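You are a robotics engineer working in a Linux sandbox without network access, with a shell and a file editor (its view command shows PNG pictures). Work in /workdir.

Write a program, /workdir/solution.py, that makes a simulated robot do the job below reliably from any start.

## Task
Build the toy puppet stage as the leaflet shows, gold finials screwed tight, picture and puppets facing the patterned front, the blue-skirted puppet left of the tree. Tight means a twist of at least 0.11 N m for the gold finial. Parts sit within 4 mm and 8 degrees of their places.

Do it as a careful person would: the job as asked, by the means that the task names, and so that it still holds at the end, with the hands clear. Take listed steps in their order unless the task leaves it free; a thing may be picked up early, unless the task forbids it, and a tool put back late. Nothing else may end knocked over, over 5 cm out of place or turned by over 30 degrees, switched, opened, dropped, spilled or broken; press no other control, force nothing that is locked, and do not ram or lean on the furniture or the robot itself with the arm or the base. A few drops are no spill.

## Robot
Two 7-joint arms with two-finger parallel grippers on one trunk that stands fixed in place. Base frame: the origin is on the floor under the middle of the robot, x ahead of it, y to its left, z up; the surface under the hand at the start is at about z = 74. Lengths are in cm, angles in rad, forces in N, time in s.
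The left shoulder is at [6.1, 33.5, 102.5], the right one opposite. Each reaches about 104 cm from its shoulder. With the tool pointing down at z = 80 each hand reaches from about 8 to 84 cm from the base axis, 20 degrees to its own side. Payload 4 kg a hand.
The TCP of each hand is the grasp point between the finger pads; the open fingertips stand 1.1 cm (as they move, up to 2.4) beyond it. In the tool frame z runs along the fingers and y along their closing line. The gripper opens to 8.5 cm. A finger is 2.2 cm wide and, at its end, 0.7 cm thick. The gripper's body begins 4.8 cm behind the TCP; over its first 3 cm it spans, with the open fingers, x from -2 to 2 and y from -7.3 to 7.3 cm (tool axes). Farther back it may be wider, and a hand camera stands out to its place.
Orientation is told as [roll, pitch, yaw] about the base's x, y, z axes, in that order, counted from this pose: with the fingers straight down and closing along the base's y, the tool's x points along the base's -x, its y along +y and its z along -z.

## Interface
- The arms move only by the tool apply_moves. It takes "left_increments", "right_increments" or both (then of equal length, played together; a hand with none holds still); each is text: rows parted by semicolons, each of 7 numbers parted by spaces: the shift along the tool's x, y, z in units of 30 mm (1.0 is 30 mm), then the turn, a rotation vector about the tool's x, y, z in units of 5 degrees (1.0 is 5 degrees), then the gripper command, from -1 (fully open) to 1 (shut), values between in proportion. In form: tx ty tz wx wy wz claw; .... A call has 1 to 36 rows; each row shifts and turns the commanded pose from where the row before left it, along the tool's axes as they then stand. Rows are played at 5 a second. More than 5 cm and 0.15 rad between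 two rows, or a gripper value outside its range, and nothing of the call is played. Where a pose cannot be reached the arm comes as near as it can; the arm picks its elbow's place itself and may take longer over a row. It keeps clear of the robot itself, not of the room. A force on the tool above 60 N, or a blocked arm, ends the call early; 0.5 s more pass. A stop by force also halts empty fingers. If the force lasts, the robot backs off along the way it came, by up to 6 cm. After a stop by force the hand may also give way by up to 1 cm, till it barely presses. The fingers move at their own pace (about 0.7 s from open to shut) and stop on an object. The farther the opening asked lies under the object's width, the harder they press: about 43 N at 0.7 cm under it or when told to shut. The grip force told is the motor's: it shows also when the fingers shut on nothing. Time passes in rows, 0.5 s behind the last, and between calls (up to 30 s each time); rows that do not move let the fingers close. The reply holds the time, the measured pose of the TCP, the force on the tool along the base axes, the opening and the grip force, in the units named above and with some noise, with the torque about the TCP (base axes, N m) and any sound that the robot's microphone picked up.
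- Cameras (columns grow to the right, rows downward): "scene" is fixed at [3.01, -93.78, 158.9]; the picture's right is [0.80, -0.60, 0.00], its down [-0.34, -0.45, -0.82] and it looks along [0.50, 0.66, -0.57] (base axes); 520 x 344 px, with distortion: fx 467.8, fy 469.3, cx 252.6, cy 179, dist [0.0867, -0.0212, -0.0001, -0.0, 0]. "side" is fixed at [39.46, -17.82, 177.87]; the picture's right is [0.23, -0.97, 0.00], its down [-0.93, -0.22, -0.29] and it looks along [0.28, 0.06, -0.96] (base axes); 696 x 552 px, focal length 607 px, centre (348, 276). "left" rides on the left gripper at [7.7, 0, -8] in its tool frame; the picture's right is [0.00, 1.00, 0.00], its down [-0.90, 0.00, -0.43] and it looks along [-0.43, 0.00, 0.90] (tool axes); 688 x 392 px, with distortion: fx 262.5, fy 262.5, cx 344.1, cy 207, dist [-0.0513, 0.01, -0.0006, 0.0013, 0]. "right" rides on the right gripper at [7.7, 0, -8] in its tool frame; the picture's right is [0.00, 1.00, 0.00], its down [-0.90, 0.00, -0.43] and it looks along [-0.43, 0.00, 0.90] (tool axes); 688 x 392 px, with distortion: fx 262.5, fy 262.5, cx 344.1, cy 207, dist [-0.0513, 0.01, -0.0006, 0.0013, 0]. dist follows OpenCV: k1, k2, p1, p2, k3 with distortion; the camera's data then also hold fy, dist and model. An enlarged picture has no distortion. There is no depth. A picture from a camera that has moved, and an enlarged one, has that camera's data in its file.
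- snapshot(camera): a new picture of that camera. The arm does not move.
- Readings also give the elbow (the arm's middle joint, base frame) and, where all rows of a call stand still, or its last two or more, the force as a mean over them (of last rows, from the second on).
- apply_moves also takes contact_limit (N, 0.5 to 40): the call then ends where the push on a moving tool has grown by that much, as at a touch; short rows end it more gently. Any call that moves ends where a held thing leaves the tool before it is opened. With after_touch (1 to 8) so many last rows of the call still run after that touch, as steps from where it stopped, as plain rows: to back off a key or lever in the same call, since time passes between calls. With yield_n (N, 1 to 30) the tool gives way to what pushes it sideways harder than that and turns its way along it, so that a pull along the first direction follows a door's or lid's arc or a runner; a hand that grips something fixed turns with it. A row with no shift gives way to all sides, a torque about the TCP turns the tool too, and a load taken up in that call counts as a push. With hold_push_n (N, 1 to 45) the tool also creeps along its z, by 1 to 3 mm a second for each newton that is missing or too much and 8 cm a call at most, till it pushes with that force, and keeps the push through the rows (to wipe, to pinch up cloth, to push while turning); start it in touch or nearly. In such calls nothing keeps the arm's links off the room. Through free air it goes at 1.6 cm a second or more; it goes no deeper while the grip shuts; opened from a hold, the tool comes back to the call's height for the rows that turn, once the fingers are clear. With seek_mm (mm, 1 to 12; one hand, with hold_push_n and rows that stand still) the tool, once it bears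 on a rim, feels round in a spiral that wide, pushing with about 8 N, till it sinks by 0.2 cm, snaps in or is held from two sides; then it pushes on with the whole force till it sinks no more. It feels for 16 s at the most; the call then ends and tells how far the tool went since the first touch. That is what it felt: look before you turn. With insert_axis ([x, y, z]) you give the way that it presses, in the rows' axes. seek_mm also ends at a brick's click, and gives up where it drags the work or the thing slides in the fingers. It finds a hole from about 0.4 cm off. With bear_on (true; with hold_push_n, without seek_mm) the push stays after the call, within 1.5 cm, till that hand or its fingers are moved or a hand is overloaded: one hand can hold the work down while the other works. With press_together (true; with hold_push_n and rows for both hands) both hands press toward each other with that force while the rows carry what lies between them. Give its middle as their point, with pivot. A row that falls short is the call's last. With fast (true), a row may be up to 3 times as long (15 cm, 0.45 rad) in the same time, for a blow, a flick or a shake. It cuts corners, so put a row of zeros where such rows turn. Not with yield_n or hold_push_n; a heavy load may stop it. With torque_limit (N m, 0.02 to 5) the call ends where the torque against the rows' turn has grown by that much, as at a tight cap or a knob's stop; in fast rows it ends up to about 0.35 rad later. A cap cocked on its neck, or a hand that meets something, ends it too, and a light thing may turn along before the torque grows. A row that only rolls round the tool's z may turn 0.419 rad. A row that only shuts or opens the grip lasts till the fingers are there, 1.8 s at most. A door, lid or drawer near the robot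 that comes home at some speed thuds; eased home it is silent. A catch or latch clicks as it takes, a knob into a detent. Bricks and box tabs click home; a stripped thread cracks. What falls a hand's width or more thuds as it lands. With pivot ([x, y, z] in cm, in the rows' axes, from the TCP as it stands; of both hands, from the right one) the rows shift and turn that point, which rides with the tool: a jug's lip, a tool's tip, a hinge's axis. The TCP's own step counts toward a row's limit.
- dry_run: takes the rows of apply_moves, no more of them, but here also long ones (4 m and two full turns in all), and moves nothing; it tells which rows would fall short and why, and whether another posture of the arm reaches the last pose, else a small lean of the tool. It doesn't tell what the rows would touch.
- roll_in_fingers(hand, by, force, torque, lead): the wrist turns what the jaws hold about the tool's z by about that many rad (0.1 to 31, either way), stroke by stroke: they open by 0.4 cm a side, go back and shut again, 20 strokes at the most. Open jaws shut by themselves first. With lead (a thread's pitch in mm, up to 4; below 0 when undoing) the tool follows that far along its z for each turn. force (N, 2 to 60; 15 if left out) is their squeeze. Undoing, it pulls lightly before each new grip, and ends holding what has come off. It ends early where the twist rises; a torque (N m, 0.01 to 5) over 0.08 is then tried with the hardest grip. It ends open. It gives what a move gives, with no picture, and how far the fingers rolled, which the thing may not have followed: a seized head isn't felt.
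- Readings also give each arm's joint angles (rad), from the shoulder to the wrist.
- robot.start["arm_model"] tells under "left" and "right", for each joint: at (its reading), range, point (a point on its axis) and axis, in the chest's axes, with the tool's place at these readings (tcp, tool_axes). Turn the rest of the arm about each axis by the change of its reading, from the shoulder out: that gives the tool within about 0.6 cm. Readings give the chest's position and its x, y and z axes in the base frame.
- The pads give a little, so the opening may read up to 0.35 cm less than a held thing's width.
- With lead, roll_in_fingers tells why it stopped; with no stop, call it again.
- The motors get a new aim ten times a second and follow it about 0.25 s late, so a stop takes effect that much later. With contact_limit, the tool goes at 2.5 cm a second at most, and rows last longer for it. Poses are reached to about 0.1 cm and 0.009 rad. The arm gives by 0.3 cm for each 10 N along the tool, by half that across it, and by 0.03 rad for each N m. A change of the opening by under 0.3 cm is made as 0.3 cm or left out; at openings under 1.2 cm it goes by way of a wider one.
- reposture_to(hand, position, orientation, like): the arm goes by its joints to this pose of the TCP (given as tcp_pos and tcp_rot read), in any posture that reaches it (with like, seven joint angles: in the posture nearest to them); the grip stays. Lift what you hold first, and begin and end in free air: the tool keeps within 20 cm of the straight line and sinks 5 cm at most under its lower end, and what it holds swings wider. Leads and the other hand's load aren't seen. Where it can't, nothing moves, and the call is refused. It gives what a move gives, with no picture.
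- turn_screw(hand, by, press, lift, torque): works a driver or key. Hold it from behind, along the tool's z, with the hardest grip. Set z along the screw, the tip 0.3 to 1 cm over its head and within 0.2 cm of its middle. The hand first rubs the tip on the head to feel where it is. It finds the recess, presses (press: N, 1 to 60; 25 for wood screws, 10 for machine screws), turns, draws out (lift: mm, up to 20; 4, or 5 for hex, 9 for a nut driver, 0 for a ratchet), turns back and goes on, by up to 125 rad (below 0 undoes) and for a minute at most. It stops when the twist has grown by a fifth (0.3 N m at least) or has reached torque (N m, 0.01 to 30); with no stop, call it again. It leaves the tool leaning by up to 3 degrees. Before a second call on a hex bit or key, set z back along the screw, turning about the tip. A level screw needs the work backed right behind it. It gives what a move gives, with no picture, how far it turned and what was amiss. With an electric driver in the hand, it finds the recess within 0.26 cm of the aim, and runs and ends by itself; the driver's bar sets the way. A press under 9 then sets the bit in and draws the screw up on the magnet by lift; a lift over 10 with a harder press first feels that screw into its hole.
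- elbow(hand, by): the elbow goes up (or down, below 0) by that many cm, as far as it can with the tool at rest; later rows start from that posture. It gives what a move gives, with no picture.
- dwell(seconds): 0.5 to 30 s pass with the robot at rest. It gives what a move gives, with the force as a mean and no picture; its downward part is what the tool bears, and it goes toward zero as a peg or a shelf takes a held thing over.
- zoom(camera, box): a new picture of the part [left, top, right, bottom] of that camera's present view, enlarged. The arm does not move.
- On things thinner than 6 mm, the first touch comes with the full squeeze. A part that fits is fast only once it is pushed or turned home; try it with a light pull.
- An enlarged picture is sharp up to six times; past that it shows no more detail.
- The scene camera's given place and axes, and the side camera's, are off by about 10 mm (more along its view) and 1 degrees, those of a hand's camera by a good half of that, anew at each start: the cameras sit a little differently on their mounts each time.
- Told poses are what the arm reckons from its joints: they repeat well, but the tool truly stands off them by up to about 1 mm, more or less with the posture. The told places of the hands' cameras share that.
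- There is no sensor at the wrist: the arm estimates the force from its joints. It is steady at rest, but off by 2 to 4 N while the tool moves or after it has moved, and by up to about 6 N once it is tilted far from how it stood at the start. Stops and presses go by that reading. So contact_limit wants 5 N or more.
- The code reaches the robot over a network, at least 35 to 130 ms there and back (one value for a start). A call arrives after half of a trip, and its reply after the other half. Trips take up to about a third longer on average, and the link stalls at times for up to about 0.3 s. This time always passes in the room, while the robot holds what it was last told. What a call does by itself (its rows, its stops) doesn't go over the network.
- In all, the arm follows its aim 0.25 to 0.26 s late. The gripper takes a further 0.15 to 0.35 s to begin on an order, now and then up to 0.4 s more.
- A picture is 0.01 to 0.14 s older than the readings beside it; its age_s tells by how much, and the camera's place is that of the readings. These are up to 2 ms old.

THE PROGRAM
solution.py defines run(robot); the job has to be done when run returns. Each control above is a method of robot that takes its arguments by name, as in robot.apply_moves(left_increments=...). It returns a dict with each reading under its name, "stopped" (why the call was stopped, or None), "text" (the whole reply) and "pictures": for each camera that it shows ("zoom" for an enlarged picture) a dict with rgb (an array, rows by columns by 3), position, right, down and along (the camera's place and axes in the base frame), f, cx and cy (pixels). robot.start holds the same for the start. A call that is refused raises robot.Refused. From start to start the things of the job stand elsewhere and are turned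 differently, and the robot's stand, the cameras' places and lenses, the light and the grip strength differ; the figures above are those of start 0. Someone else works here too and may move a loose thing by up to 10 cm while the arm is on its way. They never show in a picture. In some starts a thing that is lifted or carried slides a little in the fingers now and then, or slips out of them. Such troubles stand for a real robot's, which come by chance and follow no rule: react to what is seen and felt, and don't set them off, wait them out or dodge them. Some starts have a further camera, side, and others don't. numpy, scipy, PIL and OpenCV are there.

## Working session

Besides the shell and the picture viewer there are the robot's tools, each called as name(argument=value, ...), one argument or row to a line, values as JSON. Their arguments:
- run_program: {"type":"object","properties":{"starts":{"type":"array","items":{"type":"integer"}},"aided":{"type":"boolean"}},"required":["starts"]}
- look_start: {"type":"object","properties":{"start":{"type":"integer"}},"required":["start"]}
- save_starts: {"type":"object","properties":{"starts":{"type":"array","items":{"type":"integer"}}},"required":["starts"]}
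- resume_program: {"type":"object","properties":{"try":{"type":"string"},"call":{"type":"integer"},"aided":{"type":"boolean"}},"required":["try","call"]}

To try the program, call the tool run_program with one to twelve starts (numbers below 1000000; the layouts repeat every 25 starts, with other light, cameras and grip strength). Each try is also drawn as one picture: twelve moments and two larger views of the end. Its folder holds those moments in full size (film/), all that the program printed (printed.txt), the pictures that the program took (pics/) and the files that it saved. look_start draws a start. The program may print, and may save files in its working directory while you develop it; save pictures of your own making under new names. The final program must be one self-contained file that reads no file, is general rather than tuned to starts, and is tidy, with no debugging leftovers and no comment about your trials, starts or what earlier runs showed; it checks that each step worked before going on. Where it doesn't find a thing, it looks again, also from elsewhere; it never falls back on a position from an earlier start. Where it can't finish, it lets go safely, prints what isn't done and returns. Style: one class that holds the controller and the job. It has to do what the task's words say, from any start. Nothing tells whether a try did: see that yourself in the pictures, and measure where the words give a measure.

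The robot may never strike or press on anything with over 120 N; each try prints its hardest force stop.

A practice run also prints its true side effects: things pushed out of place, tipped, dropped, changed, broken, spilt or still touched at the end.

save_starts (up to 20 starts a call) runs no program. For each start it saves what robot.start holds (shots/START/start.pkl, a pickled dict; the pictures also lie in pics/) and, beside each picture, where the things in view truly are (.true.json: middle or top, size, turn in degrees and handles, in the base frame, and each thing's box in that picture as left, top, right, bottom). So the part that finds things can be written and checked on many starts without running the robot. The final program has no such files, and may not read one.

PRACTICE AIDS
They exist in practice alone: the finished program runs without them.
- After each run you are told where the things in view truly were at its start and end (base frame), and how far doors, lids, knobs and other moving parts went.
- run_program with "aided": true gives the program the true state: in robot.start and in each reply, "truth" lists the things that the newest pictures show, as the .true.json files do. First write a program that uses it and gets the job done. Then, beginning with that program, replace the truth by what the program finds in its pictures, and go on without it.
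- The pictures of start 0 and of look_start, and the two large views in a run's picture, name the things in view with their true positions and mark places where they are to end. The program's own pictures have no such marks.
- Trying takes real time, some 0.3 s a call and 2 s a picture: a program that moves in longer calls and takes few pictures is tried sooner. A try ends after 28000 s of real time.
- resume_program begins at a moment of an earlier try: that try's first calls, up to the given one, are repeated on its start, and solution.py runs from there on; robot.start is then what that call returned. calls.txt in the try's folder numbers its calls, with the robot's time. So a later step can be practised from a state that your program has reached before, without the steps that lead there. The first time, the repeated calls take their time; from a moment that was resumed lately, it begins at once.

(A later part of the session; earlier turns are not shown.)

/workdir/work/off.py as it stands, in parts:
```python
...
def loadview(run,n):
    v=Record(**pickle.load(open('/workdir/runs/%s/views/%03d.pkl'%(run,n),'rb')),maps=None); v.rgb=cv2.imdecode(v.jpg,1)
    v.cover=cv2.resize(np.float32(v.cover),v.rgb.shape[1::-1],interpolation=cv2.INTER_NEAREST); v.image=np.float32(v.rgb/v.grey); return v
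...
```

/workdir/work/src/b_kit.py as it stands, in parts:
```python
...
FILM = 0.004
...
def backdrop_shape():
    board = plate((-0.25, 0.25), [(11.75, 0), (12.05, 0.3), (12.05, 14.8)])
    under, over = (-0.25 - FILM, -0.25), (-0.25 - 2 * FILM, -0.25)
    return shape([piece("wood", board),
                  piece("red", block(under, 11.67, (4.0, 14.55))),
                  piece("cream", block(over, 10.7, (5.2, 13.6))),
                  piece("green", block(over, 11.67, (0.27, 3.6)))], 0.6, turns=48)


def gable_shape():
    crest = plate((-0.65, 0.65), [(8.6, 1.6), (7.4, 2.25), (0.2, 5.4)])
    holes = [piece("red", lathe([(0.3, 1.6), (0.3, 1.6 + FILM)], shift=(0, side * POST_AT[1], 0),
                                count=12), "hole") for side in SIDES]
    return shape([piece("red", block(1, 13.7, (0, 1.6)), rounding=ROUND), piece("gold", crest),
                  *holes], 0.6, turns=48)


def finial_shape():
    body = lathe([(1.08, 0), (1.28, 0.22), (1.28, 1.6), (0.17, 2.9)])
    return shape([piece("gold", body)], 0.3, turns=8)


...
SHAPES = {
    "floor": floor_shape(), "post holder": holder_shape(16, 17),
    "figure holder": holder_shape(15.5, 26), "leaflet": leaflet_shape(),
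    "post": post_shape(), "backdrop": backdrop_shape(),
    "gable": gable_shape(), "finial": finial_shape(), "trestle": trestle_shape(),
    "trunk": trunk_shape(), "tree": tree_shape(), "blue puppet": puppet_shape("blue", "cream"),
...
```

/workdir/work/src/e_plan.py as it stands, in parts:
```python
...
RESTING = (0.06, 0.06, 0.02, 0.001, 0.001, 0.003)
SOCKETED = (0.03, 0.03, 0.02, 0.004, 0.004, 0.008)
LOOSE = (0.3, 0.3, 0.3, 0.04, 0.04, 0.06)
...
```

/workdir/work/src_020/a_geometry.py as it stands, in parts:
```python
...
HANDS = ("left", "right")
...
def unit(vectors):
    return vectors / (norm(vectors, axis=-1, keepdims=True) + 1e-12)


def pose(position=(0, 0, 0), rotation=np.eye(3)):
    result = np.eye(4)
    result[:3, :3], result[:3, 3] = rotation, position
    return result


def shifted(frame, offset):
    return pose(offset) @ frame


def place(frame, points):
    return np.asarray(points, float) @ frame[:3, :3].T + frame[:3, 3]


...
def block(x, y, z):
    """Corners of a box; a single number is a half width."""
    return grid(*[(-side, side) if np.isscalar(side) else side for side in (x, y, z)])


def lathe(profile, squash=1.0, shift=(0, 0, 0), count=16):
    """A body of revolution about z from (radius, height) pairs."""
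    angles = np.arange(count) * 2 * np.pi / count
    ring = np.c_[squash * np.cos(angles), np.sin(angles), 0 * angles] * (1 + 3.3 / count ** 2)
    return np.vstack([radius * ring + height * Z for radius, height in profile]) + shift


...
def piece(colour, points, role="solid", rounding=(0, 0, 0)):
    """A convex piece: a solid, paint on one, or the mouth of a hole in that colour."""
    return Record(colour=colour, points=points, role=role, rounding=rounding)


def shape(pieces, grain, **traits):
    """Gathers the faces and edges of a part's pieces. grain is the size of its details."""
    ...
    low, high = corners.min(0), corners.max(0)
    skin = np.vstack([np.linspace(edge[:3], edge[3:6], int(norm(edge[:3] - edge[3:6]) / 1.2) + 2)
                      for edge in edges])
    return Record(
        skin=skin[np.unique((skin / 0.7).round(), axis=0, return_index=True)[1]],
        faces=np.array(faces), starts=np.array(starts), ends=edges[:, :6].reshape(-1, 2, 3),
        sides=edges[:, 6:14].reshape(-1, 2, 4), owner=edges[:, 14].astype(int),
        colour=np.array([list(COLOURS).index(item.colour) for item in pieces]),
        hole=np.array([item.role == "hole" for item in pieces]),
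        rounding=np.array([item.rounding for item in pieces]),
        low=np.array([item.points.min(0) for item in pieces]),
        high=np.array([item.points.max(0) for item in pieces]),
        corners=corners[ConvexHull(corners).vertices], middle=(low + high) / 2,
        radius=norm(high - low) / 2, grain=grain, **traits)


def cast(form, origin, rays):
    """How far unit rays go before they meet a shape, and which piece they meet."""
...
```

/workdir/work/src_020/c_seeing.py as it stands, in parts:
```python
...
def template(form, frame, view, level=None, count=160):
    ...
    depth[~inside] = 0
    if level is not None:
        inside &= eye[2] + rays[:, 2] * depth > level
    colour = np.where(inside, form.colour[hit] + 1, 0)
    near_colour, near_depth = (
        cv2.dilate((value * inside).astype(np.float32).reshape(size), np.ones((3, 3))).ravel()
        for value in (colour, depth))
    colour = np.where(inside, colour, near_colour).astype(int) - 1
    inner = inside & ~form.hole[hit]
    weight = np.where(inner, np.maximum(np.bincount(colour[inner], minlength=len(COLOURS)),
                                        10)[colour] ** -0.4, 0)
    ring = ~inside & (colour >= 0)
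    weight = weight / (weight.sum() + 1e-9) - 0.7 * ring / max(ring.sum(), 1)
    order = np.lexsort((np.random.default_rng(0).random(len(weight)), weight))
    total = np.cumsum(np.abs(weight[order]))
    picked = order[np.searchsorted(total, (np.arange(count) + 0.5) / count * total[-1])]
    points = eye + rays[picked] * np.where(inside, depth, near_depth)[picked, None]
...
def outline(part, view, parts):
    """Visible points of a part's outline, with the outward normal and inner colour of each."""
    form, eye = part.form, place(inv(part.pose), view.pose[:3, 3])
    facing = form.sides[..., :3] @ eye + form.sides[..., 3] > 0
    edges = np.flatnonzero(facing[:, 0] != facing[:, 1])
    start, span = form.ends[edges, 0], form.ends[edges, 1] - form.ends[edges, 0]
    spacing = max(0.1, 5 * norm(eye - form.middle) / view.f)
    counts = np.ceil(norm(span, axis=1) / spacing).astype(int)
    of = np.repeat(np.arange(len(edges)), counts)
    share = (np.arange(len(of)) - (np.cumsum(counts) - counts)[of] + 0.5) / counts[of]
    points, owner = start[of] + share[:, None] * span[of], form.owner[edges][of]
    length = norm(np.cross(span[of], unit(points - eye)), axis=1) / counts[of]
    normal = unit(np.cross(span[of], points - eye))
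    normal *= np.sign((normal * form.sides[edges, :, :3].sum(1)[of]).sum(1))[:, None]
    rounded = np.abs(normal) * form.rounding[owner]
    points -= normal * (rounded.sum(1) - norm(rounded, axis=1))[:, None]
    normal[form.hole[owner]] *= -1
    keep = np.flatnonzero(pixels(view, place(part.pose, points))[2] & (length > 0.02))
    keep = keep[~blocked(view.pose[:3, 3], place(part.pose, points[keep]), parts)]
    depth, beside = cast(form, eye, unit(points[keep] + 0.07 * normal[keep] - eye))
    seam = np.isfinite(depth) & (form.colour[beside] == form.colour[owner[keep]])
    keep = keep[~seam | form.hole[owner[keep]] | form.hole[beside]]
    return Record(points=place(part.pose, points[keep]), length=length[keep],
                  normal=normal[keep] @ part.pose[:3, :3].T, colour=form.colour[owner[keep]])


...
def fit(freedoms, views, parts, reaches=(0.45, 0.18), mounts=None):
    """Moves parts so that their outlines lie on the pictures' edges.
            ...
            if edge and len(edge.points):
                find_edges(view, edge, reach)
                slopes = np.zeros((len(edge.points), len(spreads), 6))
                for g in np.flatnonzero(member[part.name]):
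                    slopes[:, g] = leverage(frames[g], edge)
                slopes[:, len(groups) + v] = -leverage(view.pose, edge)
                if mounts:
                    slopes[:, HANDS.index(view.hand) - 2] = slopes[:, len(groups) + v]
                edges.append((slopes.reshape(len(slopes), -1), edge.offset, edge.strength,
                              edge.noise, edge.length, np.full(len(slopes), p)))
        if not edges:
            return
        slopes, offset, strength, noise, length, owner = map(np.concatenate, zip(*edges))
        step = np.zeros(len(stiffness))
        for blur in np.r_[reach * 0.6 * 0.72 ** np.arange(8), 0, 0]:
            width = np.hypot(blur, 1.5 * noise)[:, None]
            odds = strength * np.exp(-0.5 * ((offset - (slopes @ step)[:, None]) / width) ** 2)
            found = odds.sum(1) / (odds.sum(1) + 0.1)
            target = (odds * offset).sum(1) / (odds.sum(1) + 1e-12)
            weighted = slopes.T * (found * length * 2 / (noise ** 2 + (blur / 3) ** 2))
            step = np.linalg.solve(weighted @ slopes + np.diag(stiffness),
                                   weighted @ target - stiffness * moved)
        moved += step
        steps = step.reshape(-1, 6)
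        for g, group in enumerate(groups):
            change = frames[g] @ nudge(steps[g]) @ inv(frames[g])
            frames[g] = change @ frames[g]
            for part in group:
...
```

View /workdir/work/m.png

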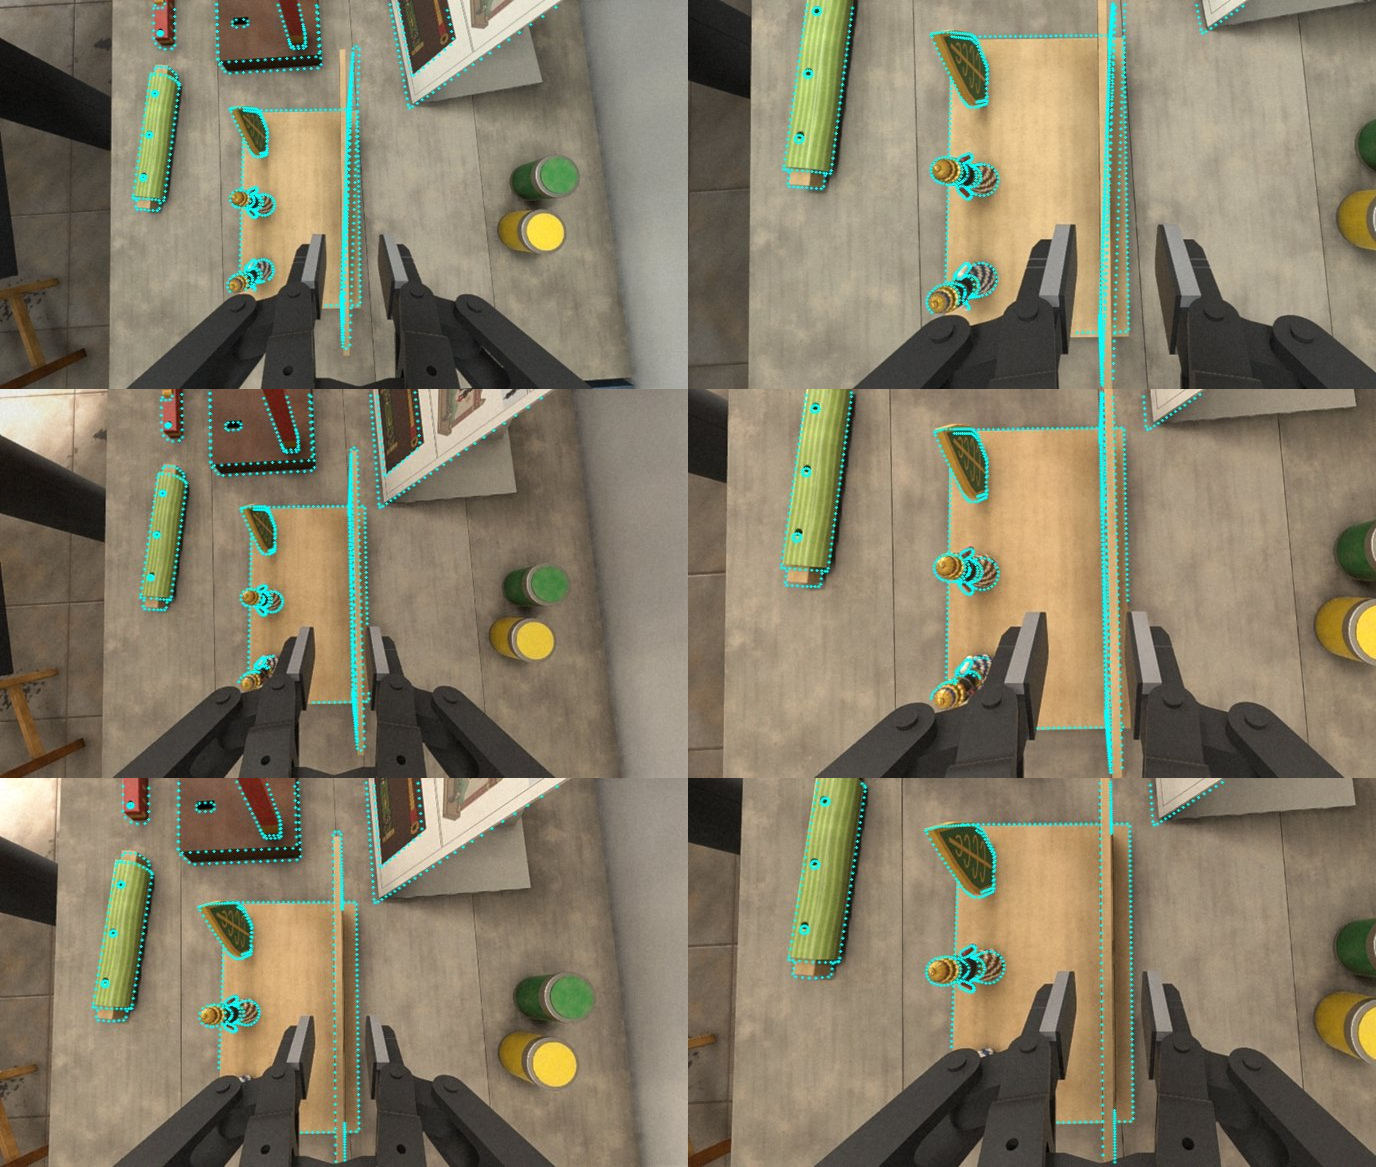

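```bash
cd /workdir/work; cat > ed.py <<'E'
class Ed:
    def __init__(s,p): s.p='/workdir/work/'+p; s.s=open(s.p).read()
    def __enter__(s): return s
    def __exit__(s,t,*a):
        if t is None: open(s.p,'w').write(s.s)
    def rep(s,a,b):
        assert s.s.count(a)==1,(s.s.count(a),a); s.s=s.s.replace(a,b)
    def between(s,start,end,new):
        i=s.s.index(start); j=s.s.index(end,i+1) if end else len(s.s); s.s=s.s[:i]+new+s.s[j:]
E
python - <<'PY'
from ed import Ed
with Ed('src/a_geometry.py') as e:
    e.rep('''"""A convex piece: a solid, paint on one, or the mouth of a hole in that colour."""''','''"""A convex piece: a "solid", the mouth of a "hole" in that colour, or a "vague" pattern."""''')
    e.rep('''        hole=np.array([item.role == "hole" for item in pieces]),
''','''        hole=np.array([item.role == "hole" for item in pieces]),
        vague=np.array([item.role == "vague" for item in pieces]),
''')
with Ed('src/b_kit.py') as e:
    e.between('''    under, over = (-0.25''','''def gable_shape''','''    paints = [("red", 11.67, (4, 14.55), "solid"), ("cream", 10.7, (4, 13.6), "solid"),
              ("green", 11.67, (0.27, 4), "solid"), ("green", 11.8, (3.4, 5.3), "vague")]
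    return shape([piece("wood", board)]
                 + [piece(colour, block((-0.25 - (k + 1) * FILM, -0.25), y, z), role)
                    for k, (colour, y, z, role) in enumerate(paints)], 0.6, turns=48)


''')
    e.rep('''lathe([(1.08, 0), (1.28, 0.22), (1.28, 1.6), (0.17, 2.9)])''','''lathe([(0.92, 0), (1.245, 0.33), (1.245, 1.44), (0.1, 2.9)])''')
    e.rep('''lathe([(0.3, 1.6), (0.3, 1.6 + FILM)]''','''lathe([(0.33, 1.6), (0.33, 1.6 + FILM)]''')
with Ed('src/c_seeing.py') as e:
    e.rep('''inner = inside & ~form.hole[hit]''','''inner = inside & ~(form.hole | form.vague)[hit]''')
    e.rep('''    depth, beside = cast(form, eye, unit(points[keep] + 0.07 * normal[keep] - eye))
    seam = np.isfinite(depth) & (form.colour[beside] == form.colour[owner[keep]])
    keep = keep[~seam | form.hole[owner[keep]] | form.hole[beside]]
''','''    (depth, beside), (inner_depth, inner) = (
        cast(form, eye, unit(points[keep] + offset * normal[keep] - eye)) for offset in (0.07, -0.12))
    colour, hole = form.colour[owner[keep]], form.hole[owner[keep]] | form.hole[beside]
    seam = np.isfinite(depth) & ((form.colour[beside] == colour) & ~hole | form.vague[beside])
    keep = keep[~seam & np.isfinite(inner_depth) & (form.colour[inner] == colour) & ~form.vague[inner]]
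''')
    e.rep('''                edges.append((slopes.reshape(len(slopes), -1), edge.offset, edge.strength,
                              edge.noise, edge.length, np.full(len(slopes), p)))
''','''                worth = edge.length * 2 / (1 + edge.length.sum() / 8)
                edges.append((slopes.reshape(len(slopes), -1), edge.offset, edge.strength,
                              edge.noise, edge.length, worth, np.full(len(slopes), p)))
''')
    e.rep('''noise, length, owner = map(''','''noise, length, worth, owner = map(''')
    e.rep('''(found * length * 2 / (noise''','''(found * worth / (noise''')
with Ed('src/e_plan.py') as e:
    e.rep('''SOCKETED = (0.03, 0.03, 0.02, 0.004, 0.004, 0.008)''','''SOCKETED = (0.03, 0.03, 0.02, 0.012, 0.012, 0.02)''')
PY
sh mk.sh; cat > t.py <<'E'
from off import *
for run,s in(('021_start0',0),('021_start1',1),('021_start3',3),('021_start2',2)):
    fs=sorted(glob.glob('../runs/%s/c*.pkl'%run)); N=[int(f.split('/c')[-1][:3]) for f in fs]; c=Record(**pickle.load(open(fs[0],'rb')))
    ns=[int(x[-7:-4]) for x in sorted(glob.glob('../runs/%s/views/[0-9]*'%run))]
    ncal=int(glob.glob('../runs/%s/o*calib*'%run)[0].split('/o')[-1][:3])
    cal=[n for n in ns if n<=ncal][-8:]; sur=[n for n in ns if ncal+4<n<=N[0]][-12:]; near=[n for k in N[:3] for n in [m for m in ns if m>k][:2]]
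    def views(L):
        V=[loadview(run,n) for n in L]
        for v,n in zip(V,L):
            if n>ncal: v.pose=v.pose@inv(c.mounts[v.hand])
        return V
    def parts():
        P=[Record(**vars(p)) for p in c.parts.values() if p.pose is not None]
        for p in P: p.form=SHAPES[p.kind]
        return P
    def run_(L,names=None,z=.1,fixed=False):
        P=parts(); V=views(L); m={h:c.mounts[h].copy() for h in HANDS}
        for v in V: v.pose=v.pose@m[v.hand]
        if fixed:
            for p in P: p.pose=shifted(p.pose,(74-c.table)*Z)
        fr=[([q for q in P if p.name in(q.name,q.base) and q.kind not in('post','backdrop')],p.pose,(.5,.5,.01,.001,.001,.02)) for p in P if p.base is None and p.name!='leaflet' and (not names or p.name in names)]
        fr.append(([q for g,_,_ in fr for q in g],np.eye(4),(1e-3,1e-3,z,1e-5,1e-5,1e-5)))
        for _ in range(2): fit(fr,V,P,(.6,.3,.15),m)
        f=[p for p in P if p.name=='floor'][0]
        return m,f.pose[:3,3]
    ref,fp=run_(cal+sur+near,z=.005,fixed=True)
    def show(tag,m,fp):
        print('  %-10s'%tag,*['%s '%h[0]+' '.join(str((place(m[h],(0,-.1*d,d))-place(ref[h],(0,-.1*d,d))).round(2)) for d in(15,30,50)) for h in HANDS],(fp-(67.5,-11,76.4)).round(2))
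    print(run,(fp-(67.5,-11,76.4)).round(2)); show('old',c.mounts,c.parts['floor'].pose[:3,3]); show('cal',*run_(cal,['floor'])); show('cal+sur',*run_(cal+sur)); show('c+s+near',*run_(cal+sur+near))
E
python t.py
```

```text
021_start0 [ 0.04 -0.08 -0.03]
  old        l [-0.06  0.08  0.07] [-0.06  0.08  0.07] [-0.05  0.07  0.07] r [ 0.01 -0.16  0.18] [ 0.02 -0.12  0.19] [ 0.04 -0.06  0.19] [ 0.09 -0.09 -0.07]
  cal        l [-0.04  0.05  0.07] [-0.05  0.06  0.07] [-0.05  0.06  0.07] r [ 0.   -0.17  0.18] [ 0.02 -0.12  0.19] [ 0.05 -0.06  0.19] [ 0.07 -0.09 -0.06]
  cal+sur    l [0.05 0.1  0.1 ] [0.03 0.07 0.1 ] [0.02 0.04 0.09] r [ 0.04 -0.17  0.11] [ 0.01 -0.12  0.11] [-0.03 -0.07  0.12] [ 0.16 -0.08 -0.15]
  c+s+near   l [ 0.01 -0.04  0.11] [ 0.   -0.03  0.11] [-0.   -0.03  0.11] r [ 0.02 -0.02  0.11] [ 0.01 -0.02  0.11] [ 0.01 -0.02  0.1 ] [ 0.1  -0.08 -0.13]
021_start1 [ 0.04 -0.02 -0.02]
  old        l [-0.05  0.03  0.19] [-0.05  0.01  0.18] [-0.06 -0.02  0.18] r [ 0.06 -0.13  0.17] [ 0.01 -0.11  0.17] [-0.06 -0.09  0.17] [ 0.07 -0.11 -0.1 ]
  cal        l [-0.04  0.    0.23] [-0.05 -0.01  0.23] [-0.06 -0.03  0.23] r [ 0.06 -0.18  0.22] [ 0.01 -0.15  0.22] [-0.06 -0.1   0.22] [ 0.1  -0.11 -0.14]
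  cal+sur    l [-0.02  0.05  0.21] [-0.04  0.03  0.2 ] [-0.06  0.01  0.2 ] r [ 0.04 -0.19  0.22] [-0.   -0.15  0.22] [-0.07 -0.08  0.23] [ 0.15 -0.11 -0.2 ]
  c+s+near   l [ 0.   -0.03  0.09] [-0.   -0.03  0.09] [-0.   -0.03  0.09] r [ 0.01 -0.02  0.09] [ 0.01 -0.02  0.09] [ 0.01 -0.02  0.09] [ 0.08 -0.02 -0.11]
021_start3 [-0.07  0.03 -0.02]
  old        l [-0.11  0.11 -0.03] [-0.09  0.05 -0.04] [-0.07 -0.02 -0.05] r [ 0.13 -0.01 -0.04] [ 0.11 -0.02 -0.04] [ 0.09 -0.05 -0.05] [-0.11  0.02  0.02]
  cal        l [-0.07  0.11 -0.13] [-0.08  0.06 -0.13] [-0.08 -0.01 -0.14] r [ 0.12 -0.03 -0.1 ] [ 0.11 -0.03 -0.1 ] [ 0.1  -0.04 -0.1 ] [-0.18  0.05  0.09]
  cal+sur    l [ 0.02  0.07 -0.14] [ 0.03  0.04 -0.15] [ 0.05 -0.01 -0.15] r [-0.03 -0.12 -0.05] [-0.02 -0.07 -0.04] [-0.    0.01 -0.04] [-0.11  0.05  0.06]
  c+s+near   l [-0.    0.03 -0.08] [-0.    0.02 -0.08] [-0.    0.02 -0.08] r [-0.01  0.01 -0.08] [-0.01  0.01 -0.08] [-0.01  0.02 -0.08] [-0.11  0.02  0.06]
021_start2 [ 0.01 -0.05 -0.03]
  old        l [-0.12  0.09  0.11] [-0.08  0.06  0.11] [-0.03  0.02  0.11] r [ 0.07 -0.12  0.13] [ 0.04 -0.11  0.13] [ 0.01 -0.09  0.13] [ 0.05 -0.1  -0.08]
  cal        l [-0.08  0.06  0.1 ] [-0.06  0.05  0.1 ] [-0.03  0.03  0.1 ] r [ 0.05 -0.14  0.13] [ 0.04 -0.12  0.13] [ 0.01 -0.1   0.14] [ 0.03 -0.09 -0.07]
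  cal+sur    l [0.02 0.09 0.1 ] [0.03 0.06 0.1 ] [0.04 0.02 0.09] r [-0.01 -0.17  0.12] [-0.03 -0.13  0.12] [-0.07 -0.09  0.13] [ 0.12 -0.09 -0.16]
  c+s+near   l [ 0.   -0.    0.02] [ 0.   -0.    0.02] [-0.   -0.    0.02] r [ 0.   -0.01  0.02] [ 0.   -0.01  0.02] [ 0.   -0.    0.02] [ 0.02 -0.05 -0.05]
```

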